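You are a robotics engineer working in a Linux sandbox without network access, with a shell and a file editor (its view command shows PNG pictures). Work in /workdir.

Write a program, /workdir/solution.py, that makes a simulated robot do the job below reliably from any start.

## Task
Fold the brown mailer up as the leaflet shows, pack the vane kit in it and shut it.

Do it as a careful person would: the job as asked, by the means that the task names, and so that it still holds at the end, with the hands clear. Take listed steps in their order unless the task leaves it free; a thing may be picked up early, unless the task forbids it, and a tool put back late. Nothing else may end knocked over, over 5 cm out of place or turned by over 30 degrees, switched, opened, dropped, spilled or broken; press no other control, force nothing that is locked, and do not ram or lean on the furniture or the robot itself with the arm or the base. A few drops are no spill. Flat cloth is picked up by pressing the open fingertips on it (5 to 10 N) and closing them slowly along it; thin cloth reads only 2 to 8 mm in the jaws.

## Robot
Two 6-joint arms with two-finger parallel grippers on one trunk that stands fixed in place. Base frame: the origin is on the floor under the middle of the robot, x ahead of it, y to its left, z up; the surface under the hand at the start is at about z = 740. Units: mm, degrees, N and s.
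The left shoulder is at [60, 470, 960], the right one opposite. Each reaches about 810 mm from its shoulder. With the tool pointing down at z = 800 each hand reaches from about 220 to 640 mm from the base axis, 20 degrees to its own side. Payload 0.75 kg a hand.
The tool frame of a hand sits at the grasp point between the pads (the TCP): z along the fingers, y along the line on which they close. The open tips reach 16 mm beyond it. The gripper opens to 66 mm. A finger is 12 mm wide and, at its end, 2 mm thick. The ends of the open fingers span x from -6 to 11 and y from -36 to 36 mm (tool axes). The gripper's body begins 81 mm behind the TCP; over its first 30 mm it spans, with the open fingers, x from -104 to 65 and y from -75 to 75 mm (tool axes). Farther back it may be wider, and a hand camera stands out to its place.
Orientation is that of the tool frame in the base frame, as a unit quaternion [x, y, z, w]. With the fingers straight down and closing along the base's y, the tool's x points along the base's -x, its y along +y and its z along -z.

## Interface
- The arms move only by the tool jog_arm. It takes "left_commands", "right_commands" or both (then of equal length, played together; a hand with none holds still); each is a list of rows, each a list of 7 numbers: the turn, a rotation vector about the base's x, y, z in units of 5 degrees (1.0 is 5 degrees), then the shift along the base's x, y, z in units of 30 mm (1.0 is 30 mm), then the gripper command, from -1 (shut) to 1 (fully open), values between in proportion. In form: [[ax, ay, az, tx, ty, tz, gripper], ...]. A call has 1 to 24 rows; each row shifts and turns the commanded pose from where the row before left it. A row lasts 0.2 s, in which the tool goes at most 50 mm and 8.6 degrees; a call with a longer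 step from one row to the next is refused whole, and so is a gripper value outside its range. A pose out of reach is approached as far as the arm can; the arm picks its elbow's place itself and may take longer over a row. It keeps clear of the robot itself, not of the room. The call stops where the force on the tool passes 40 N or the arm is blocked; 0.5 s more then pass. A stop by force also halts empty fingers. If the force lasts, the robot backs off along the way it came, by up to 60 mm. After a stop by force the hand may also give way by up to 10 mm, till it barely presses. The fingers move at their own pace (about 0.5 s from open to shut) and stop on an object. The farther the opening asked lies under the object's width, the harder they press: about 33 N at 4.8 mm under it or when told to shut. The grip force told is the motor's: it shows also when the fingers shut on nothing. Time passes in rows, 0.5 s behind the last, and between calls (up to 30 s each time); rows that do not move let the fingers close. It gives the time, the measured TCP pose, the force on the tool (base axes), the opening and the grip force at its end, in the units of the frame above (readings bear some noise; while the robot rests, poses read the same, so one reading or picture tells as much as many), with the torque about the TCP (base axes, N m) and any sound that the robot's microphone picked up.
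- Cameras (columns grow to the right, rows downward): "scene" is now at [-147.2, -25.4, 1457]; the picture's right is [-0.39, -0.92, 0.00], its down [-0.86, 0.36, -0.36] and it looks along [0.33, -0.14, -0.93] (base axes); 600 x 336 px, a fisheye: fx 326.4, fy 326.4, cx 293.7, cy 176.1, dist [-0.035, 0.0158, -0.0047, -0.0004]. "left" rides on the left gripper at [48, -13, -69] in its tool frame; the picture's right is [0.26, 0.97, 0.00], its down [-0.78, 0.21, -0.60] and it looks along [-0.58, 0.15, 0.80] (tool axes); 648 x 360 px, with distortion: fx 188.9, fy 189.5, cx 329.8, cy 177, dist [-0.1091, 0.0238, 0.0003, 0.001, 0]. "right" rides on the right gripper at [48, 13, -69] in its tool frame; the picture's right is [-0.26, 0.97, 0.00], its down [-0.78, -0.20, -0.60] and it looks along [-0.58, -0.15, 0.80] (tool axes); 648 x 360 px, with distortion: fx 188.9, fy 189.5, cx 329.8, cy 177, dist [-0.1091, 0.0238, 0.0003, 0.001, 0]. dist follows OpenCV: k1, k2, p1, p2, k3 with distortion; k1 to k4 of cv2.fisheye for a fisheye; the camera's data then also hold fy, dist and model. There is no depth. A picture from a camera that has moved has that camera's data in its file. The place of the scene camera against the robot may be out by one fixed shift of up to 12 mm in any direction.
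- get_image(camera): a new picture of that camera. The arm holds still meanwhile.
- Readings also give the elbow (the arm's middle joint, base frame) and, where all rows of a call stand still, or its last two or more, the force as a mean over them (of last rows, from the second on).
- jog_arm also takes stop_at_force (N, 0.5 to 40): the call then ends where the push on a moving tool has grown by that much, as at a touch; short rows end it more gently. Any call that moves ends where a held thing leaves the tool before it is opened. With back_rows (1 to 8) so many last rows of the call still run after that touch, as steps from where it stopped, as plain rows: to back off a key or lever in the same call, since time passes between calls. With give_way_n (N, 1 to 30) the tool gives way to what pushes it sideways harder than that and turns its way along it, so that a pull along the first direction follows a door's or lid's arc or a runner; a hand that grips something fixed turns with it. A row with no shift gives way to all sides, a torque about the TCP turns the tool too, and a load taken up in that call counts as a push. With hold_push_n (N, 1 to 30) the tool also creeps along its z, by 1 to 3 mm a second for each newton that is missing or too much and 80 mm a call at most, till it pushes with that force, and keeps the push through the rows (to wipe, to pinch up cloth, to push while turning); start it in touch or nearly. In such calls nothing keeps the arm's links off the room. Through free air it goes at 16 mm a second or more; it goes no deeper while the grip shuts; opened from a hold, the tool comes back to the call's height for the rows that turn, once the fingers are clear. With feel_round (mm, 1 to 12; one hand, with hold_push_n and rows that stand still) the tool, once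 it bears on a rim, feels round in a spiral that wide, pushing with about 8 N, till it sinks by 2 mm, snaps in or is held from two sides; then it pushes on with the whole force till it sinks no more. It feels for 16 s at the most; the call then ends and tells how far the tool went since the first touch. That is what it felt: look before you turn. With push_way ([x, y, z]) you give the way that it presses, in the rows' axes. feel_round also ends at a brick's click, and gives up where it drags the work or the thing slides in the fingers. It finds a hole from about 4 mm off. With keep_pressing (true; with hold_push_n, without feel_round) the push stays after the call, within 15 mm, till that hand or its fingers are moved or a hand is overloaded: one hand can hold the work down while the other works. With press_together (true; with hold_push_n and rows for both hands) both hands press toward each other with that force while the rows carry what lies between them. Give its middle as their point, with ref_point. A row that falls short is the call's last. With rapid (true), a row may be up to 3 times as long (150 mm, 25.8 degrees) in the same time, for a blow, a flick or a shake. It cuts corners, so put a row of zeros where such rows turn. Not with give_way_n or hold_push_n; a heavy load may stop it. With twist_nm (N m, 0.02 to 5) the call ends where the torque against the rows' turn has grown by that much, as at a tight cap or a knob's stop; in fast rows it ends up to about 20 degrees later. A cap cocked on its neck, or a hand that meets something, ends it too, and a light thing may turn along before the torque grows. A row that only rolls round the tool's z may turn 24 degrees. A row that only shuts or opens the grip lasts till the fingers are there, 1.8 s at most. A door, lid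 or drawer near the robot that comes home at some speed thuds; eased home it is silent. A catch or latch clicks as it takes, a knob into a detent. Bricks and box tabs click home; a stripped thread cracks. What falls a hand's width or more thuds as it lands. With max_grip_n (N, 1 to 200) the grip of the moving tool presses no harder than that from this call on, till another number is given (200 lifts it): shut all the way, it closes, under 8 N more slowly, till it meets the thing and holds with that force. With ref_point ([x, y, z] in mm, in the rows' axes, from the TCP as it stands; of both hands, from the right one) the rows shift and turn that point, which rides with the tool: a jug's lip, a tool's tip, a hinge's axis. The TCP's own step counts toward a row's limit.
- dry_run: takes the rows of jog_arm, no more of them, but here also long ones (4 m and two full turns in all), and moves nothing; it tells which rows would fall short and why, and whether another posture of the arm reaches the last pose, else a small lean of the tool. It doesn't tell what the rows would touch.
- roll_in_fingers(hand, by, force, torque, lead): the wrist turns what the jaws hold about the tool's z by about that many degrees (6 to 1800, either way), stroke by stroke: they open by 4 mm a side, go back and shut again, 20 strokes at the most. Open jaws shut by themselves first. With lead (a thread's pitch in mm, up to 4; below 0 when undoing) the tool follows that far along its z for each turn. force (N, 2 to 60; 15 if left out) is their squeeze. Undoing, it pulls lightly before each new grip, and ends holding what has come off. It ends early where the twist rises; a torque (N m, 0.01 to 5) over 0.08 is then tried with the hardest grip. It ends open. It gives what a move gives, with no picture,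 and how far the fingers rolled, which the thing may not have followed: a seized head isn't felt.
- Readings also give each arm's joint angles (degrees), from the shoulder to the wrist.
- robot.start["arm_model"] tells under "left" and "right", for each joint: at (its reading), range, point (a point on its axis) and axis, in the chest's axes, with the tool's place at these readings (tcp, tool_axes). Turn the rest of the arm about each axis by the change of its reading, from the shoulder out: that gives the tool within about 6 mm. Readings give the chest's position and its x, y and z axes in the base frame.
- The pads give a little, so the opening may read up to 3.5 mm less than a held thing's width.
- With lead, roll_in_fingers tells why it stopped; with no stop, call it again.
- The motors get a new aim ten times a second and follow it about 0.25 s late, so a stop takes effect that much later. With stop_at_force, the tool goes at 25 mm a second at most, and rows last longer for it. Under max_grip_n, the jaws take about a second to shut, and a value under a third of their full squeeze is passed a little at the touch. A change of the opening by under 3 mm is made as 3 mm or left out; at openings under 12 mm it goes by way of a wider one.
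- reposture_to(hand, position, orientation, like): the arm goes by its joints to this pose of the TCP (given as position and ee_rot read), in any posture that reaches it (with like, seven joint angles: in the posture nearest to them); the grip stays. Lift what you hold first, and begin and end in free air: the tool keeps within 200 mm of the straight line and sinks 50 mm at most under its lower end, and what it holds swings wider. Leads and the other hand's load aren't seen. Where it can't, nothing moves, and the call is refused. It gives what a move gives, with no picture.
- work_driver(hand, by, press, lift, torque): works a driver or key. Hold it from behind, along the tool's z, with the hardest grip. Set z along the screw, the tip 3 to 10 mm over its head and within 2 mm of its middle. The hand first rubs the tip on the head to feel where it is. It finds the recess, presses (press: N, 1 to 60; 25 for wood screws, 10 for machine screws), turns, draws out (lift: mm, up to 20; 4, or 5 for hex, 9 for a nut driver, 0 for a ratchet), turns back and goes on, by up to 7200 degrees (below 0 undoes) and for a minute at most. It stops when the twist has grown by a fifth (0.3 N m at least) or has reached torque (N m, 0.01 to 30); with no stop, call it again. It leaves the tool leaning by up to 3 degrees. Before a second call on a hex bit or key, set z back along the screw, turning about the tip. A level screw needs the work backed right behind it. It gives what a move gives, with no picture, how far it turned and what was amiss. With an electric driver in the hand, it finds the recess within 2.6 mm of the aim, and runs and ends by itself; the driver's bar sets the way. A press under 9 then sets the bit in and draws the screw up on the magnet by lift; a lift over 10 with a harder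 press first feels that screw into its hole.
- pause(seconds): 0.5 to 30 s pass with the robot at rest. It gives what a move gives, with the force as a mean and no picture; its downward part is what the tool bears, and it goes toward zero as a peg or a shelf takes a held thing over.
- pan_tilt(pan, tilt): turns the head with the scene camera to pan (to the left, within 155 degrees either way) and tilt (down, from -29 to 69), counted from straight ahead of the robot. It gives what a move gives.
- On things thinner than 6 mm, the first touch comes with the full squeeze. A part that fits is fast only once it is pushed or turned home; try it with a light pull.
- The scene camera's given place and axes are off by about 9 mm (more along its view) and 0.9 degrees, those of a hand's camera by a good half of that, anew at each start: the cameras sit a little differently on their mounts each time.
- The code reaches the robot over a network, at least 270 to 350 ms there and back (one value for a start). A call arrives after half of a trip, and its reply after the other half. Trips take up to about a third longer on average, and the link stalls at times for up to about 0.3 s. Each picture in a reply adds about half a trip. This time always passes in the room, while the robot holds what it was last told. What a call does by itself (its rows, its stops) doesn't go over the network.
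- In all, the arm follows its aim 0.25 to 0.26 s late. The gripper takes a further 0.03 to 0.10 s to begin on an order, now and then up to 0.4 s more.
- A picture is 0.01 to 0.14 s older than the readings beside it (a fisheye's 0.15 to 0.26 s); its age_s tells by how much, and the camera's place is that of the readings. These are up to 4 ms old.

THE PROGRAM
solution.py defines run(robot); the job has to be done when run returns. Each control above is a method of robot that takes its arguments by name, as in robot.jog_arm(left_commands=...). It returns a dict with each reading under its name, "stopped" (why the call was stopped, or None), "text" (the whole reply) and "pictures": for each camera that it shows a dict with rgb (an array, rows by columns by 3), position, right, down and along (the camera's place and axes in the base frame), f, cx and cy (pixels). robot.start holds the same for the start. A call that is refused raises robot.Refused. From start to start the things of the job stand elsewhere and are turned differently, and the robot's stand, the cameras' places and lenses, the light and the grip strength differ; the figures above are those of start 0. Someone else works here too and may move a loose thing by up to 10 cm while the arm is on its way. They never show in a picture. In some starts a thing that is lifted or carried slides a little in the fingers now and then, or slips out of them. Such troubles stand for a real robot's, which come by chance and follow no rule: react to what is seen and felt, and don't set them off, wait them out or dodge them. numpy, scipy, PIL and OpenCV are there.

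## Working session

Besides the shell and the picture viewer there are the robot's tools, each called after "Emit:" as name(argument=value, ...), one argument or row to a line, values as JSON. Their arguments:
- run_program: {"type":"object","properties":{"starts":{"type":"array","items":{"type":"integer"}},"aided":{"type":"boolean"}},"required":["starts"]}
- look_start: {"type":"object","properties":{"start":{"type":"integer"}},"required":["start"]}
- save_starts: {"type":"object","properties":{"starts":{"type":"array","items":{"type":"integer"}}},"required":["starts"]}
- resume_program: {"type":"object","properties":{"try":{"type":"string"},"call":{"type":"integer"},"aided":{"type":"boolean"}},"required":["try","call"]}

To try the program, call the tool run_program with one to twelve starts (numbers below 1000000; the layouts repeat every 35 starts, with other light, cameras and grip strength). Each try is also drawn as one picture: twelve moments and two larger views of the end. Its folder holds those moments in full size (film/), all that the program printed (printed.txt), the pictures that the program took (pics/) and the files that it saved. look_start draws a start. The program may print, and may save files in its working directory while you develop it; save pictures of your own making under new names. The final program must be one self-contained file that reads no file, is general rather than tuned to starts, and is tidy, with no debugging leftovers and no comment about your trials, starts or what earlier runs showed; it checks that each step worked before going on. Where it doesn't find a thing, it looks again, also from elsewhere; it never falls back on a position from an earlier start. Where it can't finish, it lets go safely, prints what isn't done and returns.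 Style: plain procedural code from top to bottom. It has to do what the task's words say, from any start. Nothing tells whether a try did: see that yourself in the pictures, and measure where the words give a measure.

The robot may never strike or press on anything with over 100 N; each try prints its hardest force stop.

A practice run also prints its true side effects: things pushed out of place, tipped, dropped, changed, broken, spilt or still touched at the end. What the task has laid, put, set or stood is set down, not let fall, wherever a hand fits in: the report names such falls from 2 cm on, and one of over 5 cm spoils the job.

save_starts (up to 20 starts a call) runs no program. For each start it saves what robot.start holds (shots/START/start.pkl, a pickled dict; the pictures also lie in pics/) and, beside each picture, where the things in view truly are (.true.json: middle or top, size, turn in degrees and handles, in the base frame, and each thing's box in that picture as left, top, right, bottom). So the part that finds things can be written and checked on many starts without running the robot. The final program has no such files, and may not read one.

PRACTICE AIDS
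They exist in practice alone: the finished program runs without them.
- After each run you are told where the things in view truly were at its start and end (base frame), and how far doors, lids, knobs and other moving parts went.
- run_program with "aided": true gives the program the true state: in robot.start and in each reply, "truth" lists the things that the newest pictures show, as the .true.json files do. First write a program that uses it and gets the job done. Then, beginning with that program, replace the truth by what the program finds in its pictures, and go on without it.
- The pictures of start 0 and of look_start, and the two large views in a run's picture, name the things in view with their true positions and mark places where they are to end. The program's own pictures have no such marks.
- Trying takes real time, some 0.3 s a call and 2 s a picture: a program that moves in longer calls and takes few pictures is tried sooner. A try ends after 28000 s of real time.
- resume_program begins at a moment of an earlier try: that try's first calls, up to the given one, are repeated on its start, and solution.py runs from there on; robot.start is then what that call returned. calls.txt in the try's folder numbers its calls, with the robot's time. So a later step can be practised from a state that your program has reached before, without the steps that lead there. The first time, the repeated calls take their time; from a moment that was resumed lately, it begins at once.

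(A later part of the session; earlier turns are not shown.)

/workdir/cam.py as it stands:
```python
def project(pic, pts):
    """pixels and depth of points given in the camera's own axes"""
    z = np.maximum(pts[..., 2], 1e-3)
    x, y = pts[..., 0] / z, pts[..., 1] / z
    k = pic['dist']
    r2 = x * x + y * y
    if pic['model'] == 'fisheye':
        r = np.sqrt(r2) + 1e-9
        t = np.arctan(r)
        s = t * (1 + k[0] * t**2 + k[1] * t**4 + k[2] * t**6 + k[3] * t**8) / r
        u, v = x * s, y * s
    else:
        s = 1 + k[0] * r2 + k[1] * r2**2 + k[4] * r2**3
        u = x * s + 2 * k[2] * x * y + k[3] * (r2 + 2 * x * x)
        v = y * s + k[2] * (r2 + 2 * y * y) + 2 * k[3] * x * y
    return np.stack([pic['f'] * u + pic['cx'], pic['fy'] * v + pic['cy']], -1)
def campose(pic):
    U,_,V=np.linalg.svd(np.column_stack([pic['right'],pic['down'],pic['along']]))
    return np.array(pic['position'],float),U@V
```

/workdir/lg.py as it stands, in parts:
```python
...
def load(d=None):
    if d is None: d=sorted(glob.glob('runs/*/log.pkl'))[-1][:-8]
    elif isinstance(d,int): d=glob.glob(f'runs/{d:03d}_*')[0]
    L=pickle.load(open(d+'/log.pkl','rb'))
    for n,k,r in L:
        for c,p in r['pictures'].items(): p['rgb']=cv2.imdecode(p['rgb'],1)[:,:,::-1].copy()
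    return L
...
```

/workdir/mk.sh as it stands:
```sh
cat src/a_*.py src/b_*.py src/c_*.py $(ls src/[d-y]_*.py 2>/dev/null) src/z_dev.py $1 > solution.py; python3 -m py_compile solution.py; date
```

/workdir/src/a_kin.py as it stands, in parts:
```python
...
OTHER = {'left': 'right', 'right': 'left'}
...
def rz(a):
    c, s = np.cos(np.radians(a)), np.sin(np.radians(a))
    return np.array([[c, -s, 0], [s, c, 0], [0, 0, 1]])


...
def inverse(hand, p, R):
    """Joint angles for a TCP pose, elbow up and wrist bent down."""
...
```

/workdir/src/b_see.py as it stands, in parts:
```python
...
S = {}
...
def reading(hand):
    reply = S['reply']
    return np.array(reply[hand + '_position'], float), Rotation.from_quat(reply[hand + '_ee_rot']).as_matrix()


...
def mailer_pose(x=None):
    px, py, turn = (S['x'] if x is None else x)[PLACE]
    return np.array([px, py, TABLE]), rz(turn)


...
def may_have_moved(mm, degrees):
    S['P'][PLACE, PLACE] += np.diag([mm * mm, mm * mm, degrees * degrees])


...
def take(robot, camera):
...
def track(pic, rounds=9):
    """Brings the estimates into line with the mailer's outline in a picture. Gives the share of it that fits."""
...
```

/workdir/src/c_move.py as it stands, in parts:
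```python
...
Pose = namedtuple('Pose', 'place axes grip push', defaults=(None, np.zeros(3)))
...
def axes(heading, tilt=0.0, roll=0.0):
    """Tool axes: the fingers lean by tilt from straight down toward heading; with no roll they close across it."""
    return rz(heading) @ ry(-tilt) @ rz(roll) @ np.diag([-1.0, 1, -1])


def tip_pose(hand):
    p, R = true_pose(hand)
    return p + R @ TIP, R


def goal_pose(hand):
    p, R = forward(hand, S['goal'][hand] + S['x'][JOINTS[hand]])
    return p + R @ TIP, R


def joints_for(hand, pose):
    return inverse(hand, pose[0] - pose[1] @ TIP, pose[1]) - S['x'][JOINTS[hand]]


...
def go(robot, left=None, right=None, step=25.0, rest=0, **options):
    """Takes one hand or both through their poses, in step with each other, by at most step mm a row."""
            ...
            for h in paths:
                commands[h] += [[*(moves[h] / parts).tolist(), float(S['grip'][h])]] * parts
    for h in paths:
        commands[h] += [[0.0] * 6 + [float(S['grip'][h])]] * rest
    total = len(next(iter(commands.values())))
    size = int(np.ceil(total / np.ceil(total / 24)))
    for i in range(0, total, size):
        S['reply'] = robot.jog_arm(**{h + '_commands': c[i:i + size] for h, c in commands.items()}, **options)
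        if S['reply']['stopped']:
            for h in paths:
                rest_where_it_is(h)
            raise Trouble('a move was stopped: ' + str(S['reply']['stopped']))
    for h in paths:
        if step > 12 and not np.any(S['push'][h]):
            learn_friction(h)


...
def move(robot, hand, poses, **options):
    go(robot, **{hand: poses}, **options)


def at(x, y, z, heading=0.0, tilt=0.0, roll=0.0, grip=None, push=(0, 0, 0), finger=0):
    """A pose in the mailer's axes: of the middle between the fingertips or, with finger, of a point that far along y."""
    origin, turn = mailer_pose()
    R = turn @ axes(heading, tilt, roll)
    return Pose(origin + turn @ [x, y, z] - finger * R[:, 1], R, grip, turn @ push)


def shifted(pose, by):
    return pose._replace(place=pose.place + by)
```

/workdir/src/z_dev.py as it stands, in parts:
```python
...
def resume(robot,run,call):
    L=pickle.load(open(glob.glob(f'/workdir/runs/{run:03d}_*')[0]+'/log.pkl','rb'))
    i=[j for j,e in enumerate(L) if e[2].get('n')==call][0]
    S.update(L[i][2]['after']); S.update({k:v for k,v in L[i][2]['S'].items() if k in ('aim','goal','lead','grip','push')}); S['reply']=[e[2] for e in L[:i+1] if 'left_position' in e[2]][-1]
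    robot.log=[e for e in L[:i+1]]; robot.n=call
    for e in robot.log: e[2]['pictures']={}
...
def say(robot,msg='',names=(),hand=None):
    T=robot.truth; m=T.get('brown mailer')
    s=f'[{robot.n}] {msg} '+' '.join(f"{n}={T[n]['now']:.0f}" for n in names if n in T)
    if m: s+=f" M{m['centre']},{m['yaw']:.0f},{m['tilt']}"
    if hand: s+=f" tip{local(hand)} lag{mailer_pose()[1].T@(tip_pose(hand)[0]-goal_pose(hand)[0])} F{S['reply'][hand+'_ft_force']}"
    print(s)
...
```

```bash
cd /workdir && ls runs runs/009_start9 runs/009_start9/film; cat runs/009_start9/printed.txt | tail -60; ls start0 start0/pics
```

```text
runs:
002_start1
004_start25
005_start10
006_start9
007_start9
008_start9
009_start9

runs/009_start9:
calls.txt
film
film.png
log.pkl
pics
printed.txt
solution.py

runs/009_start9/film:
00_0s.png
01_4s.png
02_16s.png
03_22s.png
04_34s.png
05_39s.png
06_52s.png
07_56s.png
08_68s.png
09_71s.png
10_83s.png
11_83s.png
[5]   M[349.0, 27.0, 741.0],-67,0 tip[-60.5   7.2 189.4] lag[-0.9 -1.9  0.1] F[-2.6, 5.0, -0.7]
[7]   M[349.0, 27.0, 741.0],-67,0 tip[-63.1 -24.7 107.1] lag[-2.7 -4.9 -2.4] F[1.6, 0.0, 2.0]
[9]   M[349.0, 27.0, 741.0],-67,0 tip[-149.7    1.5   95.1] lag[ 2.3 -0.6  5.6] F[1.8, -2.5, -1.8]
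[0.1 0.8 0.2 1.1 0.1 0.4] [ 0.1 -0.2  0.5  0.  -0.1 -0. ] [ 0.8  0.   0.2 -0.1 -1.8 -4.2]
[12]   M[349.0, 27.0, 741.0],-67,0 tip[ 64.3   3.2 192.3] lag[-1.3 -2.7 -1.8] F[-4.7, -6.4, -2.1]
[14]   M[349.0, 27.0, 741.0],-67,0 tip[ 62.4 -22.7  98.1] lag[  1.9  -3.3 -11.6] F[2.0, 2.1, -1.1]
[16]   M[349.0, 27.0, 741.0],-67,0 tip[150.8  -3.2  87.2] lag[ 0.6 -3.5 -2.8] F[1.8, 1.0, 0.1]
[0.4 0.7 0.3 0.5 0.1 0.6] [-0.3  0.2  0.2  0.6  0.2 -0.5] [-1.8 -0.1 -0.4  3.3  1.8  0.5]
[18] above  M[349.0, 27.0, 741.0],-67,0 tip[-36.1  -5.    7.3] lag[-6.1 -5.  -2.7] F[-2.1, 2.4, 3.1]
[19] hold  M[353.0, 23.0, 741.0],-67,0 tip[-29.8  -1.8   6.6] lag[ 0.2 -1.8  4.6] F[-2.9, 1.7, 36.7]
[22] --- tilt 8 F 8 front=0 M[353.0, 23.0, 741.0],-67,0 tip[ 41.5 -88.5  15.4] lag[ 1.7 -6.3  0.9] F[-0.9, -3.0, 1.3]
[23] push front=0 M[353.0, 23.0, 741.0],-67,0 tip[ 50.1 -72.    5.1] lag[5.1 0.8 0.5] F[-6.8, -6.9, 1.1]
[24] 3 front=1 M[353.0, 23.0, 741.0],-67,0 tip[ 50.4 -71.4   6.2] lag[ 5.4  1.3 -1.4] F[-5.0, -0.2, -2.0]
[25] 7 front=2 M[353.0, 23.0, 741.0],-67,0 tip[ 50.3 -71.3   6.6] lag[ 5.3  0.9 -5. ] F[-3.8, -1.9, -4.8]
[26] 12 front=5 M[353.0, 23.0, 741.0],-67,0 tip[ 50.2 -71.4   9.4] lag[ 5.2 -0.2 -7.2] F[-4.0, -1.1, -4.2]
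[27] 19 front=1 M[353.0, 23.0, 741.0],-67,0 tip[ 52.3 -61.4  22.6] lag[ 7.3  7.4 -1. ] F[-0.1, -0.7, -2.6]
[29] off front=1 M[353.0, 23.0, 741.0],-67,0
[32] --- tilt 45 F 6 right inner=-0 right top=0 right outer=0 M[353.0, 23.0, 741.0],-67,0 tip[142.6 -30.7  70.4] lag[-39.7 -29.2  36.9] F[-3.3, -2.2, 0.0]
[33] push right inner=-0 right top=0 right outer=0 M[353.0, 23.0, 741.0],-67,0 tip[121.5 -36.9  58.8] lag[-53.7 -36.9  35.4] F[-2.1, -2.3, 1.8]
[34] 3 right inner=-0 right top=0 right outer=0 M[354.0, 23.0, 741.0],-67,0 tip[120.3 -36.2  63.1] lag[-54.9 -36.2  36.8] F[1.9, 1.2, -2.9]
[35] 7 right inner=-0 right top=0 right outer=0 M[354.0, 23.0, 741.0],-67,0 tip[120.7 -37.5  65.6] lag[-54.1 -37.5  35.2] F[0.4, 0.9, -2.5]
[36] 12 right inner=-0 right top=0 right outer=0 M[354.0, 23.0, 741.0],-67,0 tip[120.3 -36.9  70.5] lag[-53.5 -36.9  35.2] F[1.5, 2.0, -2.9]
[37] 19 right inner=-0 right top=-0 right outer=0 M[354.0, 23.0, 741.0],-67,0 tip[118.7 -39.1  75.3] lag[-52.6 -39.1  32.9] F[0.7, -0.3, -3.7]
[39] off right inner=-0 right top=-0 right outer=0 M[354.0, 23.0, 741.0],-67,0
[42] --- tilt 25 F 5 right front ear=-0 front=1 M[354.0, 23.0, 741.0],-67,0 tip[  73.6 -105.4   65.1] lag[-36.5 -32.4  41.2] F[0.7, 0.7, 2.4]
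[43] push right front ear=-0 front=1 M[354.0, 23.0, 741.0],-67,0 tip[  59.9 -106.    54.6] lag[-42.6 -33.   40.6] F[0.2, -2.2, 1.2]
[44] 3 right front ear=-0 front=1 M[354.0, 23.0, 741.0],-67,0 tip[  59.7 -105.2   57.7] lag[-42.8 -32.2  40.8] F[0.8, -0.4, -2.7]
[45] 7 right front ear=-0 front=1 M[354.0, 23.0, 741.0],-67,0 tip[  58.5 -103.9   61.3] lag[-43.5 -30.9  40.4] F[-0.1, -0.5, -2.6]
[46] 12 right front ear=-0 front=1 M[354.0, 23.0, 741.0],-67,0 tip[  56.7 -104.3   66.5] lag[-44.3 -31.3  40.5] F[0.3, -0.8, -2.6]
[47] 19 right front ear=-0 front=1 M[354.0, 23.0, 741.0],-67,0 tip[  54.5 -103.7   72.1] lag[-44.  -30.7  39.1] F[0.4, -0.7, -2.6]
[49] off right front ear=-0 front=1 M[354.0, 23.0, 741.0],-67,0
start0:
pics

start0/pics:
000_left.json
000_left.png
000_right.json
000_right.png
000_scene.json
000_scene.png
```

View /workdir/start0/pics/000_scene.png

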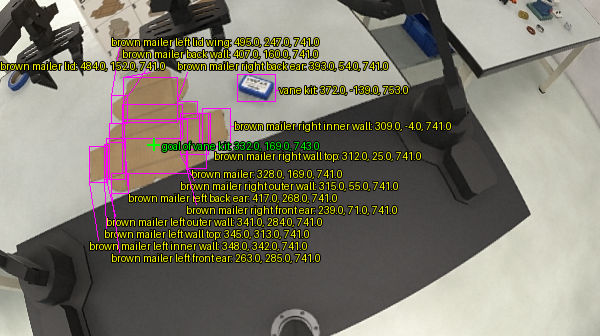

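View /workdir/runs/009_start9/film.png

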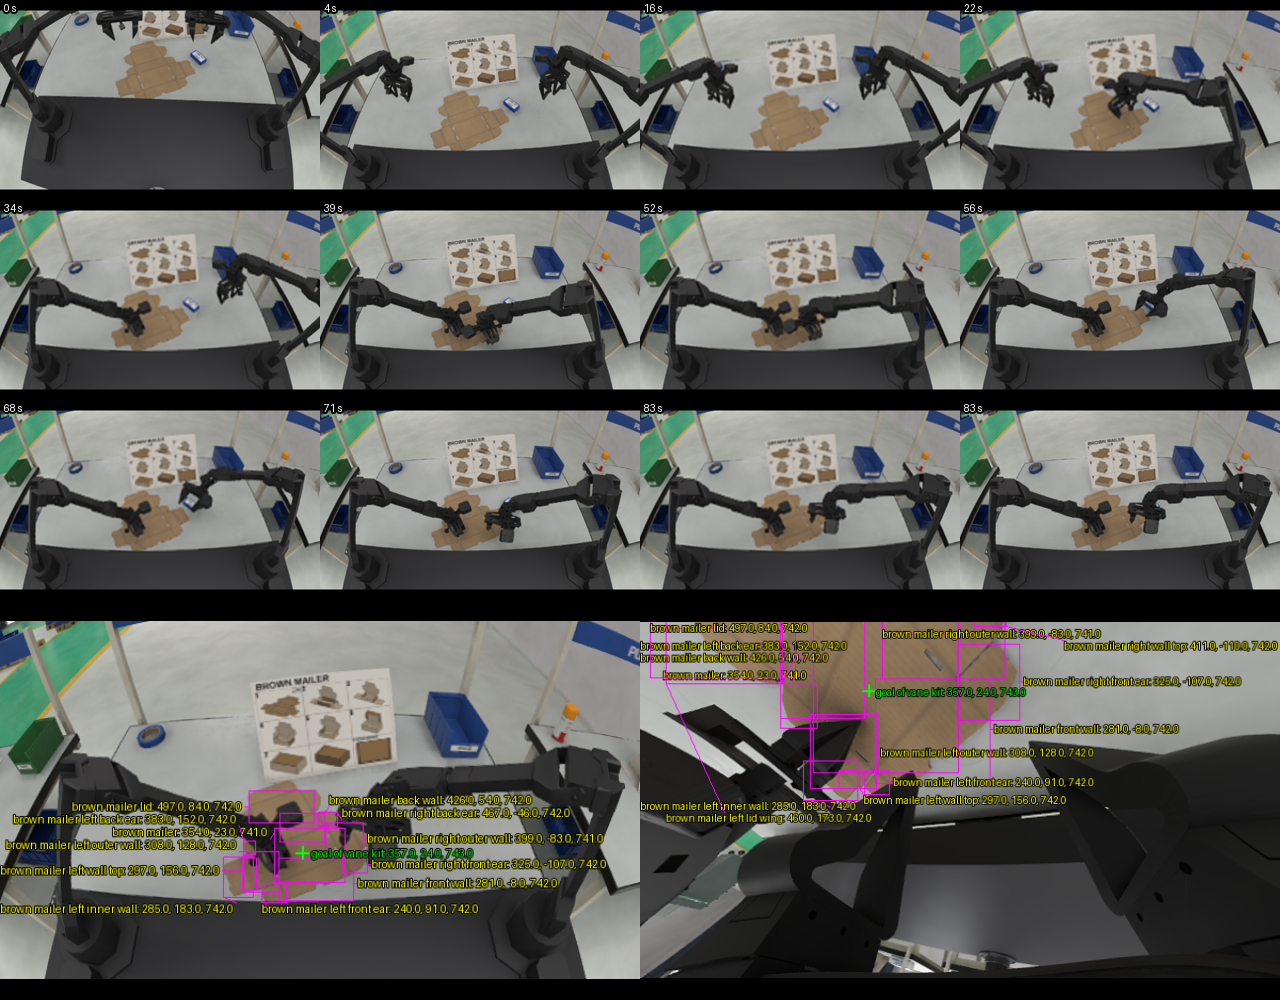

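```bash
cd /workdir && python3 -c "
from lg import *
L=load(9)
for i in (28,29,30,31,32):
    n,k,r=L[i]; print(i,n,r.get('n'),r.get('text','')[:900] if n=='jog_arm' else '')
print(L[9][2]['truth'][:4])
"; cat shots/0/pics/*scene*.true.json | head -c 3000
```

```text
28 get_image 28 
29 jog_arm 29 time_s: 51.6
left_position: [333.1, 56.6, 761.7]
left_ee_rot: [0.568, 0.781, -0.153, 0.21]
left_ft_force: [-3.3, 4.4, 36.3]
left_torque: [0.08, 0.0, 0.05]
left_gripper_width: 0.0
left_gripper_force: 25.7
left_joint angles: [52.7, 34.5, 0.0, 108.4, 48.9, 12.8, -65.2]
left_elbow: [193.2, 296.0, 1173.9]
right_position: [275.4, -47.4, 813.0]
right_ee_rot: [0.847, -0.527, 0.049, -0.057]
right_ft_force: [1.4, 3.3, -3.4]
right_torque: [0.09, -0.06, 0.07]
right_gripper_width: 66.1
right_gripper_force: 0.0
right_joint angles: [65.8, 31.9, 0.0, 93.3, -8.7, 49.5, -45.1]
right_elbow: [146.2, -279.1, 1182.9]
right joints allow a turn about the tool's z of: [220.0, -130.0]
chest position: [-0.4, -0.2, 959.9]
chest axes: [[1.0, 0.0, 0.0005], [0.0, 1.0, 0.0], [-0.0005, 0.0, 1.0]]
head pan, tilt: [0.0, 49.9]
30 jog_arm 30 time_s: 54.7
left_position: [333.1, 56.6, 761.7]
left_ee_rot: [0.568, 0.781, -0.153, 0.209]
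left_ft_force: [-3.5, 4.8, 36.0]
left_torque: [0.08, -0.01, 0.04]
left_gripper_width: 0.0
left_gripper_force: 25.1
left_joint angles: [52.7, 34.5, 0.0, 108.4, 48.9, 12.8, -65.2]
left_elbow: [193.2, 296.0, 1173.9]
right_position: [373.6, -127.7, 817.2]
right_ee_rot: [0.966, -0.016, -0.034, -0.257]
right_ft_force: [-3.3, -2.2, 0.0]
right_torque: [0.01, -0.1, -0.08]
right_gripper_width: 66.1
right_gripper_force: 0.1
right_joint angles: [36.8, 27.3, 0.0, 106.9, 44.3, 38.4, -175.0]
right_elbow: [213.0, -355.9, 1198.7]
right hand out of reach, approached as far as the arm can: row 11 (row 11: joint 6 at its end (1 is at the shoulder); short by 13.0 mm and 5.0 degrees)
right joints allow a turn about the tool's z of: [350.0, 0.0]
chest position: [-0.4, -0.2, 959.9]
chest axes: [[1.0, 0.0, 0.0005], [0.0, 
31 get_image 31 
32 get_image 32 
[{'name': 'brown mailer', 'centre': [349.0, 27.0, 741.0], 'size': [176.0, 105.0, 3.0], 'yaw': -67.0, 'tilt': 0, 'foot_top_z': [740.0, 743.0]}, {'name': 'vane kit', 'centre': [481.0, -197.0, 753.0], 'size': [86.0, 48.0, 26.0], 'yaw': -141.0, 'tilt': 0, 'foot_top_z': [740.0, 766.0]}, {'name': 'brown mailer inside', 'top': [352.0, 29.0, 743.0], 'size': [132.0, 78.0], 'yaw': -67.0}, {'name': 'brown mailer left wall top', 'centre': [292.0, 160.0, 741.0], 'moves': 'turns', 'axis': [0.92, 0.39, 0.0], 'pivot': [294.0, 157.0, 741.0], 'now': 0.0, 'shut_open': [90.0, 0.0]}]
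{"time_s": 0.0, "things": [{"name": "brown mailer", "centre": [328.0, 169.0, 741.0], "size": [176.0, 105.0, 3.0], "yaw": -96.0, "tilt": 0, "foot_top_z": [740.0, 743.0], "box": [122, 119, 187, 173]}, {"name": "vane kit", "centre": [372.0, -139.0, 753.0], "size": [86.0, 48.0, 26.0], "yaw": -137.0, "tilt": 0, "foot_top_z": [740.0, 766.0], "box": [237, 74, 275, 101]}, {"name": "brown mailer inside", "top": [332.0, 169.0, 743.0], "size": [132.0, 78.0], "yaw": -96.0}, {"name": "brown mailer right inner wall", "centre": [309.0, -4.0, 741.0], "handles": [[307.0, -22.0, 741.0]], "moves": "turns", "axis": [-0.99, 0.11, 0.0], "pivot": [312.0, 22.0, 741.0], "now": 0.0, "shut_open": [90.0, 0.0], "box": [202, 108, 230, 146]}, {"name": "brown mailer right wall top", "centre": [312.0, 25.0, 741.0], "moves": "turns", "axis": [-0.99, 0.11, 0.0], "pivot": [312.0, 29.0, 741.0], "now": 0.0, "shut_open": [90.0, 0.0], "box": [199, 113, 210, 147]}, {"name": "brown mailer right outer wall", "centre": [315.0, 55.0, 741.0], "moves": "turns", "axis": [-0.99, 0.11, 0.0], "pivot": [318.0, 82.0, 741.0], "now": -0.0, "shut_open": [90.0, 0.0], "box": [180, 113, 208, 154]}, {"name": "brown mailer left back ear", "centre": [417.0, 268.0, 741.0], "handles": [[416.0, 286.0, 741.0]], "moves": "turns", "axis": [0.99, -0.11, 0.0], "pivot": [417.0, 245.0, 741.0], "now": 0.0, "shut_open": [90.0, 0.0], "box": [109, 123, 124, 142]}, {"name": "brown mailer right front ear", "centre": [239.0, 71.0, 741.0], "handles": [[241.0, 53.0, 741.0]], "moves": "turns", "axis": [-0.99, 0.11, 0.0], "pivot": [240.0, 94.0, 741.0], "now": -0.0, "shut_open": [90.0, 0.0], "box": [186, 149, 206, 168]}, {"name": "brown mailer left outer wall", "centre": [341.0, 284.0, 741.0], "moves": "turns", "axis": [0.99, -0.11, 0.0], "pivot": [338.0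, 257.0, 741.0], "now": -0.0, "shut_open": [90.0, 0.0], "box": [106, 138, 125, 179]}, {"name": "brown mailer left wall top", "centre": [345.0, 313.0, 741.0], "moves": "turns", "axis": [0.99, -0.11, 0.0], "pivot": [344.0, 310.0, 741.0], "now": 0.0, "shut_open": [90.0, 0.0], "box": [104, 144, 109, 179]}, {"name": "brown mailer right back ear", "centre": [393.0, 54.0, 741.0], "handles": [[387.0, 36.0, 741.0]], "moves": "turns", "axis": [-0.99, 0.11, 0.0], "pivot": [398.0, 76.0, 741.0], "now": 0.0, "shut_open": [90.0, 0.0], "box": [177, 101, 197, 118]}, {"name": "brown mailer back wall", "centre": [407.0, 160.0, 741.0], "moves": "turns", "axis": [-0.11, -0.99, 0.0], "pivot": [380.0, 163.0, 741.0], "now": -0.0, "shut_open": [90.0, 0.0], "box": [122, 104, 182, 138]}, {"name": "brown mailer left inner wall", "centre": [348.0, 342.0, 741.0], "handles": [[350.0, 360.0, 741.0]], "moves": "turns", "axis": [0.99, -0.11, 0.0], "pivot": [345.0, 316.0, 741.0], "now": 0.0, "shut_open": [90.0, 0.0], "box": [89, 146, 107, 182]}, {"name": "brown mailer left lid wing", "centre": [495.0, 247.0, 741.0], "handles": [[508.0, 263.0, 741.0]], "moves": "turns", "axis": [0.99, -0.11, 0.0], "pivot": [491.0, 
```

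```bash
cd /workdir && python3 - <<'E'
s=open('src/c_move.py').read()
s=s.replace("""        if S['reply']['stopped']:
            for h in paths:""","""        if 'out of reach' in S['reply']['text']:
            print(S['reply']['text'][S['reply']['text'].index('out of reach') - 12:][:200])
        if S['reply']['stopped']:
            for h in paths:""")
open('src/c_move.py','w').write(s)
E
cat > e5.py <<'E'
def pick_roll(hand,x,y,head,tilt):
    return min((90,-90),key=lambda r:abs(joints_for(hand,at(x,y,0,head,tilt,r))[5]))
def trial(robot,hand,x,y,head,L,tilt,F,phi,step,names,follow=0,roll=None):
    d=rz(head)@[1,0,0]; roll=roll or pick_roll(hand,x,y,head,tilt)
    def f(a,z,push=0,down=0,ph=0):
        t=tilt-follow*ph
        R=axes(head,t,roll); sg=-np.sign(R[:,1]@d)
        return at(x+a*d[0],y+a*d[1],z,head,t,roll,grip=1,push=push*(d*np.cos(np.radians(ph))-[0,0,np.sin(np.radians(ph))])+[0,0,-down],finger=33*sg)
    def arc(ph,r=L,push=0): return f(L-r*np.cos(np.radians(ph)),r*np.sin(np.radians(ph)),push,0,ph)
    move(robot,hand,[f(-10,70),f(-10,10)]); may_have_moved(3,1); track(take(robot,hand)); take(robot,'scene'); say(robot,f'--- tilt {tilt} F {F} roll {roll}',names,hand)
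    move(robot,hand,[f(-8,0),f(-8,0,0,4),f(0,0,0,4),f(0,0,F,3)],step=4); say(robot,'push',names,hand)
    move(robot,hand,[arc(p,L,F) for p in np.arange(0,phi+1,5.0)],step=step); say(robot,'up',names,hand)
    take(robot,hand)
    move(robot,hand,[arc(phi,L+15)],step=6); say(robot,'off',names)
    S['reply']=robot.pause(seconds=5); say(robot,'5s',names)
    move(robot,hand,[f(-20,70)])
def main(robot):
    resume(robot,9,19)
    trial(robot,'right',45,-105.4,90,53,5,15,40,5,['front'])
    trial(robot,'right',198.6,0,180,50.4,5,15,40,5,['right inner','right top','right outer'])
    trial(robot,'right',120.2,168,180,43,5,12,40,5,['right wing','lid'])
E
sh mk.sh e5.py; cat runs/009_start9/calls.txt | sed -n 17,22p
```

```text
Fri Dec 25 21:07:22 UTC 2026
17 28.4 s jog_arm
18 32.3 s jog_arm
19 34.4 s jog_arm
20 38.2 s jog_arm
21 38.6 s get_image
22 39.3 s get_image
```

Emit:
resume_program(
  try="009_start9",
  call=19,
  aided=true,
)

```text
start 9: the program crashed; ended at 43 s after 4 calls; force stops 1, the hardest at 40 N; side effects: none; picture: runs/010_start9/film.png
truly, at the start (base frame, mm): brown mailer middle [349.0, 27.0, 741.0], turned -67.0 degrees; vane kit middle [481.0, -197.0, 753.0], turned -141.0 degrees; brown mailer inside top [352.0, 29.0, 743.0], turned -67.0 degrees; brown mailer right front ear middle [319.0, -102.0, 741.0], turned to -0.0 degrees (shut 90.0, open 0.0); brown mailer left outer wall middle [304.0, 133.0, 741.0], turned to -0.0 degrees (shut 90.0, open 0.0); brown mailer left wall top middle [292.0, 160.0, 741.0], turned to 0.0 degrees (shut 90.0, open 0.0); brown mailer left back ear middle [378.0, 156.0, 741.0], turned to 0.0 degrees (shut 90.0, open 0.0); brown mailer left inner wall middle [281.0, 187.0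, 741.0], turned to 0.0 degrees (shut 90.0, open 0.0); brown mailer right wall top middle [405.0, -106.0, 741.0], turned to 0.0 degrees (shut 90.0, open 0.0); brown mailer right inner wall middle [416.0, -133.0, 741.0], turned to 0.0 degrees (shut 90.0, open 0.0); brown mailer right outer wall middle [393.0, -79.0, 741.0], turned to -0.0 degrees (shut 90.0, open 0.0); brown mailer left front ear middle [235.0, 96.0, 741.0], turned to -0.0 degrees (shut 90.0, open 0.0); brown mailer back wall middle [422.0, 58.0, 741.0], turned to -0.0 degrees (shut 90.0, open 0.0); brown mailer front wall middle [276.0, -4.0, 741.0], turned to 0.0 degrees (shut 90.0, open 0.0); brown mailer left lid wing middle [456.0, 177.0, 741.0], turned to 0.0 degrees (shut 90.0, open 0.0); brown mailer right back ear middle [462.0, -42.0, 741.0], turned to 0.0 degrees (shut 90.0, open 0.0)
truly, at the end (base frame, mm): brown mailer middle [358.0, 25.0, 742.0], turned -64.0 degrees; vane kit middle [481.0, -197.0, 753.0], turned -141.0 degrees; brown mailer inside top [362.0, 26.0, 743.0], turned -64.0 degrees; brown mailer front wall middle [287.0, -9.0, 742.0], turned to 0.7 degrees (shut 90.0, open 0.0); brown mailer right front ear middle [335.0, -106.0, 742.0], turned to 0.0 degrees (shut 90.0, open 0.0); brown mailer left outer wall middle [309.0, 128.0, 742.0], turned to 0.9 degrees (shut 90.0, open 0.0); brown mailer back wall middle [430.0, 59.0, 742.0], turned to 0.1 degrees (shut 90.0, open 0.0); brown mailer left front ear middle [242.0, 88.0, 742.0], turned to 0.1 degrees (shut 90.0, open 0.0); brown mailer right outer wall middle [408.0, -79.0, 742.0], turned to 0.2 degrees (shut 90.0, open 0.0); brown mailer left wall top middle [296.0, 155.0, 742.0], turned to -0.0 degrees (shut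 90.0, open 0.0); brown mailer left back ear middle [382.0, 155.0, 742.0], turned to 0.1 degrees (shut 90.0, open 0.0); brown mailer right wall top middle [421.0, -106.0, 742.0], turned to -0.0 degrees (shut 90.0, open 0.0); brown mailer left inner wall middle [283.0, 182.0, 743.0], turned to -0.0 degrees (shut 90.0, open 0.0); brown mailer right inner wall middle [433.0, -132.0, 742.0], turned to -0.0 degrees (shut 90.0, open 0.0); brown mailer lid middle [499.0, 92.0, 742.0], turned to -0.0 degrees (shut 90.0, open 0.0); brown mailer right back ear middle [475.0, -39.0, 742.0], turned to 0.2 degrees (shut 90.0, open 0.0)
truly, parts that move: brown mailer right front ear turns from 90 (shut) to 0 (open) degrees: -0 at the start, -0 to -0 on the way, 0 at the end; brown mailer left outer wall turns from 90 (shut) to 0 (open) degrees: -0 at the start, -0 to 0.9 on the way, 0.9 at the end; brown mailer left wall top turns from 90 (shut) to 0 (open) degrees: 0 at the start, 0 to 0 on the way, -0 at the end; brown mailer left back ear turns from 90 (shut) to 0 (open) degrees: 0 at the start, 0 to 0.1 on the way, 0.1 at the end; brown mailer left inner wall turns from 90 (shut) to 0 (open) degrees: 0 at the start, 0 to 0 on the way, -0 at the end; brown mailer right wall top turns from 90 (shut) to 0 (open) degrees: 0 at the start, 0 to 0 on the way, -0 at the end; brown mailer right inner wall turns from 90 (shut) to 0 (open) degrees: 0 at the start, 0 to 0 on the way, -0 at the end; brown mailer right outer wall turns from 90 (shut) to 0 (open) degrees: -0 at the start, -0 to 0.2 on the way, 0.2 at the end
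[22] --- tilt 5 F 15 roll 90 front=0 M[353.0, 23.0, 741.0],-67,0 tip[ 40.5 -88.4  15.6] lag[-0.8 -4.   2.7] F[0.0, 0.7, 1.0]
Traceback (most recent call last):
  File "solution.py", line 576, in run
    try: main(robot)
         ~~~~^^^^^^^
  File "solution.py", line 596, in main
    trial(robot,'right',45,-105.4,90,53,5,15,40,5,['front'])
    ~~~~~^^^^^^^^^^^^^^^^^^^^^^^^^^^^^^^^^^^^^^^^^^^^^^^^^^^
  File "solution.py", line 588, in trial
    move(robot,hand,[f(-8,0),f(-8,0,0,4),f(0,0,0,4),f(0,0,F,3)],step=4); say(robot,'push',names,hand)
    ~~~~^^^^^^^^^^^^^^^^^^^^^^^^^^^^^^^^^^^^^^^^^^^^^^^^^^^^^^^^^^^^^^^
  File "solution.py", line 526, in move
    go(robot, **{hand: poses}, **options)
    ~~^^^^^^^^^^^^^^^^^^^^^^^^^^^^^^^^^^^
  File "solution.py", line 504, in go
    raise Trouble('a move was stopped: ' + str(S['reply']['stopped']))
<run_path>.Trouble: a move was stopped: stopped in row 9 (left hand): the force on the tool passed its limit at 40 N (the readings are from after the stop); the commanded pose is now the measured one
```

```bash
cd /workdir && cat > e5.py <<'E'
def pick_roll(hand,x,y,head,tilt):
    return min((90,-90),key=lambda r:abs(joints_for(hand,at(x,y,0,head,tilt,r))[5]))
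def here(hand,push):
    S['goal'][hand]=inverse(hand,*reading(hand)); return Pose(*goal_pose(hand),None,np.array(push,float))
def hold(robot,hand,x,y,head,tilt,N):
    move(robot,hand,[at(x,y,50,head,tilt,grip=-1),at(x,y,12,head,tilt)])
    move(robot,hand,[at(x,y,3,head,tilt),at(x,y,3,head,tilt,push=(0,0,-6))],step=4)
    move(robot,hand,[here(hand,(0,0,-N))]); say(robot,'hold',hand=hand)
def unhold(robot,hand):
    p=Pose(*goal_pose(hand)); move(robot,hand,[p,shifted(p,[0,0,50])])
def trial(robot,hand,x,y,head,L,tilt,F,phi,step,names,follow=0,roll=None):
    d=rz(head)@[1,0,0]; roll=roll or pick_roll(hand,x,y,head,tilt); o=OTHER[hand]
    def f(a,z,push=0,down=0,ph=0):
        t=tilt-follow*ph
        R=axes(head,t,roll); sg=-np.sign(R[:,1]@d)
        return at(x+a*d[0],y+a*d[1],z,head,t,roll,grip=1,push=push*(d*np.cos(np.radians(ph))-[0,0,np.sin(np.radians(ph))])+[0,0,-down],finger=33*sg)
    def arc(ph,r=L,push=0): return f(L-r*np.cos(np.radians(ph)),r*np.sin(np.radians(ph)),push,0,ph)
    move(robot,hand,[f(-10,70),f(-10,10)]); may_have_moved(3,1); track(take(robot,hand)); take(robot,'scene'); say(robot,f'--- tilt {tilt} F {F} roll {roll}',names,hand)
    h=Pose(*goal_pose(o),None,S['push'][o]); h2=h._replace(push=h.push-0.5*F*(mailer_pose()[1]@d))
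    go(robot,**{hand:[f(-8,0),f(-8,0,0,4),f(0,0,0,4),f(0,0,F,3)],o:[h,h,h,h2]},step=4); say(robot,'push',names,hand)
    move(robot,hand,[arc(p,L,F) for p in np.arange(0,phi+1,5.0)],step=step); say(robot,'up',names,hand)
    take(robot,hand)
    go(robot,**{hand:[arc(phi,L+15)],o:[h]},step=6); say(robot,'off',names)
    S['reply']=robot.pause(seconds=5); say(robot,'5s',names)
    move(robot,hand,[f(-20,70)])
def main(robot):
    resume(robot,9,17)
    hold(robot,'left',20,80,0,45,18)
    trial(robot,'right',20,-105.4,90,53,5,12,40,5,['front'])
    unhold(robot,'left'); hold(robot,'left',20,0,0,45,18)
    trial(robot,'right',198.6,0,180,50.4,5,12,40,5,['right inner','right top','right outer'])
E
sh mk.sh e5.py
```

```text
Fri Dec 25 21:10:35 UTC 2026
```

Emit:
resume_program(
  try="009_start9",
  call=17,
  aided=true,
)

```text
start 9: the program ran to its end; ended at 86 s after 25 calls; force stops 0; side effects: vk box is still touched; picture: runs/011_start9/film.png
truly, at the start (base frame, mm): brown mailer middle [349.0, 27.0, 741.0], turned -67.0 degrees; vane kit middle [481.0, -197.0, 753.0], turned -141.0 degrees; brown mailer inside top [352.0, 29.0, 743.0], turned -67.0 degrees; brown mailer right front ear middle [319.0, -102.0, 741.0], turned to -0.0 degrees (shut 90.0, open 0.0); brown mailer left outer wall middle [304.0, 133.0, 741.0], turned to -0.0 degrees (shut 90.0, open 0.0); brown mailer left wall top middle [292.0, 160.0, 741.0], turned to 0.0 degrees (shut 90.0, open 0.0); brown mailer left back ear middle [378.0, 156.0, 741.0], turned to 0.0 degrees (shut 90.0, open 0.0); brown mailer left inner wall middle [281.0, 187.0, 741.0], turned to 0.0 degrees (shut 90.0, open 0.0); brown mailer right wall top middle [405.0, -106.0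, 741.0], turned to 0.0 degrees (shut 90.0, open 0.0); brown mailer right inner wall middle [416.0, -133.0, 741.0], turned to 0.0 degrees (shut 90.0, open 0.0); brown mailer right outer wall middle [393.0, -79.0, 741.0], turned to -0.0 degrees (shut 90.0, open 0.0); brown mailer left front ear middle [235.0, 96.0, 741.0], turned to -0.0 degrees (shut 90.0, open 0.0); brown mailer back wall middle [422.0, 58.0, 741.0], turned to -0.0 degrees (shut 90.0, open 0.0); brown mailer front wall middle [276.0, -4.0, 741.0], turned to 0.0 degrees (shut 90.0, open 0.0); brown mailer left lid wing middle [456.0, 177.0, 741.0], turned to 0.0 degrees (shut 90.0, open 0.0); brown mailer right back ear middle [462.0, -42.0, 741.0], turned to 0.0 degrees (shut 90.0, open 0.0)
truly, at the end (base frame, mm): brown mailer middle [348.0, 33.0, 741.0], turned -67.0 degrees; vane kit middle [481.0, -197.0, 753.0], turned -141.0 degrees; brown mailer inside top [352.0, 34.0, 743.0], turned -67.0 degrees; brown mailer front wall middle [276.0, 2.0, 742.0], turned to 1.0 degrees (shut 90.0, open 0.0); brown mailer back wall middle [421.0, 63.0, 742.0], turned to 0.1 degrees (shut 90.0, open 0.0); brown mailer right inner wall middle [416.0, -128.0, 742.0], turned to 0.3 degrees (shut 90.0, open 0.0); brown mailer right outer wall middle [393.0, -73.0, 741.0], turned to 0.0 degrees (shut 90.0, open 0.0); brown mailer right wall top middle [404.0, -101.0, 742.0], turned to 0.1 degrees (shut 90.0, open 0.0); brown mailer right front ear middle [318.0, -97.0, 742.0], turned to -0.0 degrees (shut 90.0, open 0.0); brown mailer right back ear middle [461.0, -36.0, 742.0], turned to 0.2 degrees (shut 90.0, open 0.0); brown mailer left outer wall middle [303.0, 139.0, 742.0], turned to 0.2 degrees (shut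 90.0, open 0.0); brown mailer left front ear middle [235.0, 102.0, 742.0], turned to -0.0 degrees (shut 90.0, open 0.0); brown mailer left back ear middle [378.0, 162.0, 742.0], turned to 0.1 degrees (shut 90.0, open 0.0); brown mailer lid middle [492.0, 93.0, 742.0], turned to -0.0 degrees (shut 90.0, open 0.0); brown mailer left wall top middle [292.0, 166.0, 742.0], turned to -0.0 degrees (shut 90.0, open 0.0); brown mailer right lid wing middle [530.0, 5.0, 742.0], turned to 0.2 degrees (shut 90.0, open 0.0)
truly, parts that move: brown mailer right front ear turns from 90 (shut) to 0 (open) degrees: -0 at the start, -0 to -0 on the way, -0 at the end; brown mailer left outer wall turns from 90 (shut) to 0 (open) degrees: -0 at the start, -0 to 0.9 on the way, 0.2 at the end; brown mailer left wall top turns from 90 (shut) to 0 (open) degrees: 0 at the start, 0 to 0 on the way, -0 at the end; brown mailer left back ear turns from 90 (shut) to 0 (open) degrees: 0 at the start, 0 to 0.1 on the way, 0.1 at the end; brown mailer left inner wall turns from 90 (shut) to 0 (open) degrees: 0 at the start, 0 to 0 on the way, -0 at the end; brown mailer right wall top turns from 90 (shut) to 0 (open) degrees: 0 at the start, 0 to 7.9 on the way, 0.1 at the end; brown mailer right inner wall turns from 90 (shut) to 0 (open) degrees: 0 at the start, -0.1 to 7.6 on the way, 0.3 at the end; brown mailer right outer wall turns from 90 (shut) to 0 (open) degrees: -0 at the start, -0 to 3.7 on the way, 0 at the end
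[20] hold  M[349.0, 26.0, 742.0],-67,0 tip[23.4 75.8  7.3] lag[ 1.4 -2.7  0.1] F[-0.5, 0.4, 32.4]
[23] --- tilt 5 F 12 roll 90 front=-0 M[349.0, 26.0, 742.0],-67,0 tip[ 20.1 -85.3  14.5] lag[ 0.1 -3.1  1.6] F[0.6, 1.4, 1.0]
[24] push front=-0 M[350.0, 26.0, 742.0],-67,0 tip[ 24.9 -71.8   2.7] lag[ 4.9  0.7 -0.2] F[-12.2, -7.5, 3.6]
[25] up front=1 M[351.0, 26.0, 747.0],-67,6 tip[ 25.6 -70.1  18.9] lag[  5.6  -9.9 -18. ] F[-10.8, -5.1, -3.5]
[27] off front=1 M[350.0, 26.0, 742.0],-67,0
[28] 5s front=1 M[350.0, 26.0, 742.0],-67,0
[33] hold  M[352.0, 23.0, 741.0],-67,0 tip[25.1 -3.4  7.7] lag[ 0.9 -2.4 -0.4] F[-0.1, 1.4, 32.4]
[36] --- tilt 5 F 12 roll -90 right inner=-0 right top=-0 right outer=1 M[352.0, 23.0, 741.0],-67,0 tip[174.   -9.   10.7] lag[ 3.8 -4.8 -1.9] F[0.3, 0.9, 2.8]
[37] push right inner=-0 right top=-0 right outer=1 M[352.0, 23.0, 741.0],-67,0 tip[164.7  -4.5   3.9] lag[-1.  -4.5  1.1] F[2.1, -15.7, 17.0]
[38] up right inner=7 right top=8 right outer=4 M[348.0, 33.0, 741.0],-67,0 tip[151.7  -7.8  23.4] lag[ -2.2  -7.8 -11.9] F[5.0, -5.9, -2.1]
[40] off right inner=0 right top=0 right outer=0 M[348.0, 33.0, 741.0],-67,0
[41] 5s right inner=0 right top=0 right outer=0 M[348.0, 33.0, 741.0],-67,0
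```

```bash
cd /workdir && cat > ecommon.py <<'E'
def pick_roll(hand,x,y,head,tilt):
    return min((90,-90),key=lambda r:abs(joints_for(hand,at(x,y,0,head,tilt,r))[5]))
def here(hand,push):
    S['goal'][hand]=inverse(hand,*reading(hand)); return Pose(*goal_pose(hand),None,np.array(push,float))
def hold(robot,hand,x,y,head,tilt,N,roll=0):
    move(robot,hand,[at(x,y,50,head,tilt,roll,grip=-1),at(x,y,12,head,tilt,roll)])
    move(robot,hand,[at(x,y,3,head,tilt,roll),at(x,y,3,head,tilt,roll,push=(0,0,-6))],step=4)
    move(robot,hand,[here(hand,(0,0,-N))]); say(robot,'hold',hand=hand)
def unhold(robot,hand):
    p=Pose(*goal_pose(hand)); move(robot,hand,[p,shifted(p,[0,0,50])])
def tips(hand):
    o,M=mailer_pose(); p,R=tip_pose(hand); w=S['reply'][hand+'_gripper_width']
    return f"w={w} A{M.T@(p-o+R[:,1]*w/2)} B{M.T@(p-o-R[:,1]*w/2)} T{S['reply'][hand+'_torque']} F{S['reply'][hand+'_ft_force']}"
E
cat > e6b.py <<'E'
def pinch(robot,hand,x,y,head,G,P,psi,names,t0=2.0):
    d=rz(head)@[1,0,0]; roll=pick_roll(hand,x,y,head,-20); sg=np.sign(axes(head,0,roll)[:,1]@d)
    def f(z,t,w=66,down=0,grip=None,a=62):
        return at(x+a*d[0],y+a*d[1],z,head,t,roll,grip=grip,push=(0,0,-down),finger=w/2*sg)
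    move(robot,hand,[f(70,t0,grip=1),f(14,t0)]); may_have_moved(3,1); track(take(robot,hand)); take(robot,'scene'); say(robot,f'--- roll {roll} '+tips(hand),names)
    move(robot,hand,[f(2.7,t0),f(2.7,t0,down=P)],step=4); say(robot,'down '+tips(hand),names)
    move(robot,hand,[f(2.7,t0,down=P,grip=-1)],max_grip_n=G,rest=3); say(robot,'shut '+tips(hand),names)
    w=S['reply'][hand+'_gripper_width']; a=62-(66-w)/2
    move(robot,hand,[f(2.7,t,w,P,a=a) for t in np.arange(0,-psi-1,-5.)],step=7); say(robot,'rolled '+tips(hand),names)
    take(robot,hand)
    move(robot,hand,[f(2.7,-psi,w,P,a=a,grip=1)],rest=2); say(robot,'open '+tips(hand),names)
    move(robot,hand,[f(2.7,-psi,66,a=a),f(60,-psi,66,a=a+10)]); say(robot,'off',names)
    S['reply']=robot.pause(seconds=5); say(robot,'5s',names)
def main(robot):
    resume(robot,9,17)
    pinch(robot,'right',45,-105.4,90,8,18,40,['front'])
    pinch(robot,'right',198.6,0,180,8,18,40,['right inner','right top','right outer'])
    pinch(robot,'left',-198.6,0,0,8,18,40,['left inner','left top','left outer'])
E
cat ecommon.py e6b.py > e6.py; sh mk.sh e6.py
```

```text
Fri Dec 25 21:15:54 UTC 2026
```

Emit:
resume_program(
  try="009_start9",
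  call=17,
  aided=true,
)

```text
start 9: the program crashed; ended at 52 s after 8 calls; force stops 1, the hardest at 40 N; side effects: none; picture: runs/012_start9/film.png
truly, at the start (base frame, mm): brown mailer middle [349.0, 27.0, 741.0], turned -67.0 degrees; vane kit middle [481.0, -197.0, 753.0], turned -141.0 degrees; brown mailer inside top [352.0, 29.0, 743.0], turned -67.0 degrees; brown mailer right front ear middle [319.0, -102.0, 741.0], turned to -0.0 degrees (shut 90.0, open 0.0); brown mailer left outer wall middle [304.0, 133.0, 741.0], turned to -0.0 degrees (shut 90.0, open 0.0); brown mailer left wall top middle [292.0, 160.0, 741.0], turned to 0.0 degrees (shut 90.0, open 0.0); brown mailer left back ear middle [378.0, 156.0, 741.0], turned to 0.0 degrees (shut 90.0, open 0.0); brown mailer left inner wall middle [281.0, 187.0, 741.0], turned to 0.0 degrees (shut 90.0, open 0.0); brown mailer right wall top middle [405.0, -106.0, 741.0], turned to 0.0 degrees (shut 90.0, open 0.0); brown mailer right inner wall middle [416.0, -133.0, 741.0], turned to 0.0 degrees (shut 90.0, open 0.0); brown mailer right outer wall middle [393.0, -79.0, 741.0], turned to -0.0 degrees (shut 90.0, open 0.0); brown mailer left front ear middle [235.0, 96.0, 741.0], turned to -0.0 degrees (shut 90.0, open 0.0); brown mailer back wall middle [422.0, 58.0, 741.0], turned to -0.0 degrees (shut 90.0, open 0.0); brown mailer front wall middle [276.0, -4.0, 741.0], turned to 0.0 degrees (shut 90.0, open 0.0); brown mailer left lid wing middle [456.0, 177.0, 741.0], turned to 0.0 degrees (shut 90.0, open 0.0); brown mailer right back ear middle [462.0, -42.0, 741.0], turned to 0.0 degrees (shut 90.0, open 0.0)
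truly, at the end (base frame, mm): brown mailer middle [337.0, 17.0, 741.0], turned -68.0 degrees; vane kit middle [481.0, -197.0, 753.0], turned -141.0 degrees; brown mailer inside top [341.0, 19.0, 743.0], turned -68.0 degrees; brown mailer front wall middle [264.0, -12.0, 742.0], turned to 0.9 degrees (shut 90.0, open 0.0); brown mailer right front ear middle [306.0, -112.0, 742.0], turned to 0.1 degrees (shut 90.0, open 0.0); brown mailer right outer wall middle [381.0, -89.0, 742.0], turned to 0.7 degrees (shut 90.0, open 0.0); brown mailer right wall top middle [392.0, -117.0, 742.0], turned to 0.1 degrees (shut 90.0, open 0.0); brown mailer back wall middle [411.0, 47.0, 741.0], turned to 0.0 degrees (shut 90.0, open 0.0); brown mailer right inner wall middle [403.0, -144.0, 743.0], turned to 0.0 degrees (shut 90.0, open 0.0); brown mailer right back ear middle [450.0, -53.0, 741.0], turned to 0.0 degrees (shut 90.0, open 0.0); brown mailer left front ear middle [225.0, 88.0, 742.0], turned to 0.4 degrees (shut 90.0, open 0.0); brown mailer left outer wall middle [294.0, 124.0, 742.0], turned to 0.2 degrees (shut 90.0, open 0.0); brown mailer left wall top middle [283.0, 151.0, 742.0], turned to -0.1 degrees (shut 90.0, open 0.0); brown mailer left back ear middle [369.0, 146.0, 741.0], turned to 0.1 degrees (shut 90.0, open 0.0); brown mailer lid middle [482.0, 76.0, 741.0], turned to -0.0 degrees (shut 90.0, open 0.0); brown mailer right lid wing middle [519.0, -12.0, 742.0], turned to 0.2 degrees (shut 90.0, open 0.0)
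truly, parts that move: brown mailer right front ear turns from 90 (shut) to 0 (open) degrees: -0 at the start, -0 to 0.1 on the way, 0.1 at the end; brown mailer left outer wall turns from 90 (shut) to 0 (open) degrees: -0 at the start, -0 to 0.3 on the way, 0.2 at the end; brown mailer left wall top turns from 90 (shut) to 0 (open) degrees: 0 at the start, -0.2 to 0 on the way, -0.1 at the end; brown mailer left back ear turns from 90 (shut) to 0 (open) degrees: 0 at the start, 0 to 0.1 on the way, 0.1 at the end; brown mailer left inner wall turns from 90 (shut) to 0 (open) degrees: 0 at the start, -0.1 to 0 on the way, -0.1 at the end; brown mailer right wall top turns from 90 (shut) to 0 (open) degrees: 0 at the start, 0 to 0.1 on the way, 0.1 at the end; brown mailer right inner wall turns from 90 (shut) to 0 (open) degrees: 0 at the start, 0 to 0 on the way, 0 at the end; brown mailer right outer wall turns from 90 (shut) to 0 (open) degrees: -0 at the start, -0 to 0.8 on the way, 0.7 at the end
[20] --- roll 90 w=66.1 A[  46.3 -111.5   14.3] B[ 45.1 -45.5  15.5] T[-0.11, 0.01, -0.01] F[1.1, 1.2, 2.2] front=0 M[349.0, 27.0, 741.0],-67,0
[21] down w=66.1 A[  46.1 -112.     1.1] B[ 45.9 -46.    3.1] T[0.1, -0.86, -0.1] F[1.5, 2.2, 27.3] front=0 M[349.0, 27.0, 741.0],-67,0
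[22] shut w=58.8 A[  46.4 -106.4    1.1] B[ 46.  -47.6   3.1] T[0.29, -0.8, 0.01] F[1.4, -1.1, 27.0] front=0 M[348.0, 26.0, 741.0],-67,0

right hand out of reach, approached as far as the arm can: row 9 (row 9: joint 2 at its end (1 is at the shoulder); short by 1.0 mm and 5.0 degrees)
right joints allow a turn about the tool's z of: [
[23] rolled w=28.7 A[ 50.1 -85.7  20.3] B[ 51.1 -62.1   4.1] T[0.19, -0.25, 0.0] F[1.3, 0.3, 18.3] front=0 M[338.0, 17.0, 742.0],-68,0
Traceback (most recent call last):
  File "solution.py", line 576, in run
    try: main(robot)
         ~~~~^^^^^^^
  File "solution.py", line 606, in main
    pinch(robot,'right',45,-105.4,90,8,18,40,['front'])
    ~~~~~^^^^^^^^^^^^^^^^^^^^^^^^^^^^^^^^^^^^^^^^^^^^^^
  File "solution.py", line 601, in pinch
    move(robot,hand,[f(2.7,-psi,w,P,a=a,grip=1)],rest=2); say(robot,'open '+tips(hand),names)
    ~~~~^^^^^^^^^^^^^^^^^^^^^^^^^^^^^^^^^^^^^^^^^^^^^^^^
  File "solution.py", line 526, in move
    go(robot, **{hand: poses}, **options)
    ~~^^^^^^^^^^^^^^^^^^^^^^^^^^^^^^^^^^^
  File "solution.py", line 504, in go
    raise Trouble('a move was stopped: ' + str(S['reply']['stopped']))
<run_path>.Trouble: a move was stopped: stopped in row 1 (right hand): the force on the tool passed its limit at 40 N (the readings are from after the stop); the commanded pose is now the measured one
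```

```bash
cd /workdir && cat > e6b.py <<'E'
def pinch(robot,hand,x,y,head,G,P,psis,names,t0=3.5):
    d=rz(head)@[1,0,0]; roll=pick_roll(hand,x,y,head,-20); sg=np.sign(axes(head,0,roll)[:,1]@d)
    def f(z,t,w=66,down=0,grip=None,a=62):
        return at(x+a*d[0],y+a*d[1],z,head,t,roll,grip=grip,push=(0,0,-down),finger=w/2*sg)
    move(robot,hand,[f(70,t0,grip=1),f(14,t0)]); may_have_moved(3,1); track(take(robot,hand)); take(robot,'scene'); print('---',G,P)
    move(robot,hand,[f(2.7,t0),f(2.7,t0,down=P)],step=4); say(robot,'down '+tips(hand),names)
    move(robot,hand,[f(2.7,t0,down=P,grip=-1)],max_grip_n=G,rest=3); say(robot,'shut '+tips(hand),names)
    w=S['reply'][hand+'_gripper_width']; a=62-(66-w)/2; last=0
    for psi in psis:
        move(robot,hand,[f(2.7,t,w,P,a=a) for t in np.linspace(-last,-psi,3)[1:]],step=7); say(robot,f'{psi} '+tips(hand),names); last=psi
        if S['reply'][hand+'_gripper_width']<35: break
    take(robot,hand)
    move(robot,hand,[f(2.7,-psi,w,a=a),f(40,-psi,w,a=a),f(70,-psi,66,a=a+10,grip=1)]); say(robot,'off',names)
    S['reply']=robot.pause(seconds=5); say(robot,'5s',names)
    may_have_moved(10,3); track(take(robot,'scene'))
def main(robot):
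    resume(robot,9,17)
    pinch(robot,'right',198.6,0,180,15,18,[4,12,22,35],['right inner','right top','right outer'])
    pinch(robot,'right',60,-105.4,90,15,18,[4,12,22,32],['front'])
E
cat ecommon.py e6b.py > e6.py; sh mk.sh e6.py
```

```text
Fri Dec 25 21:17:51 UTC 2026
```

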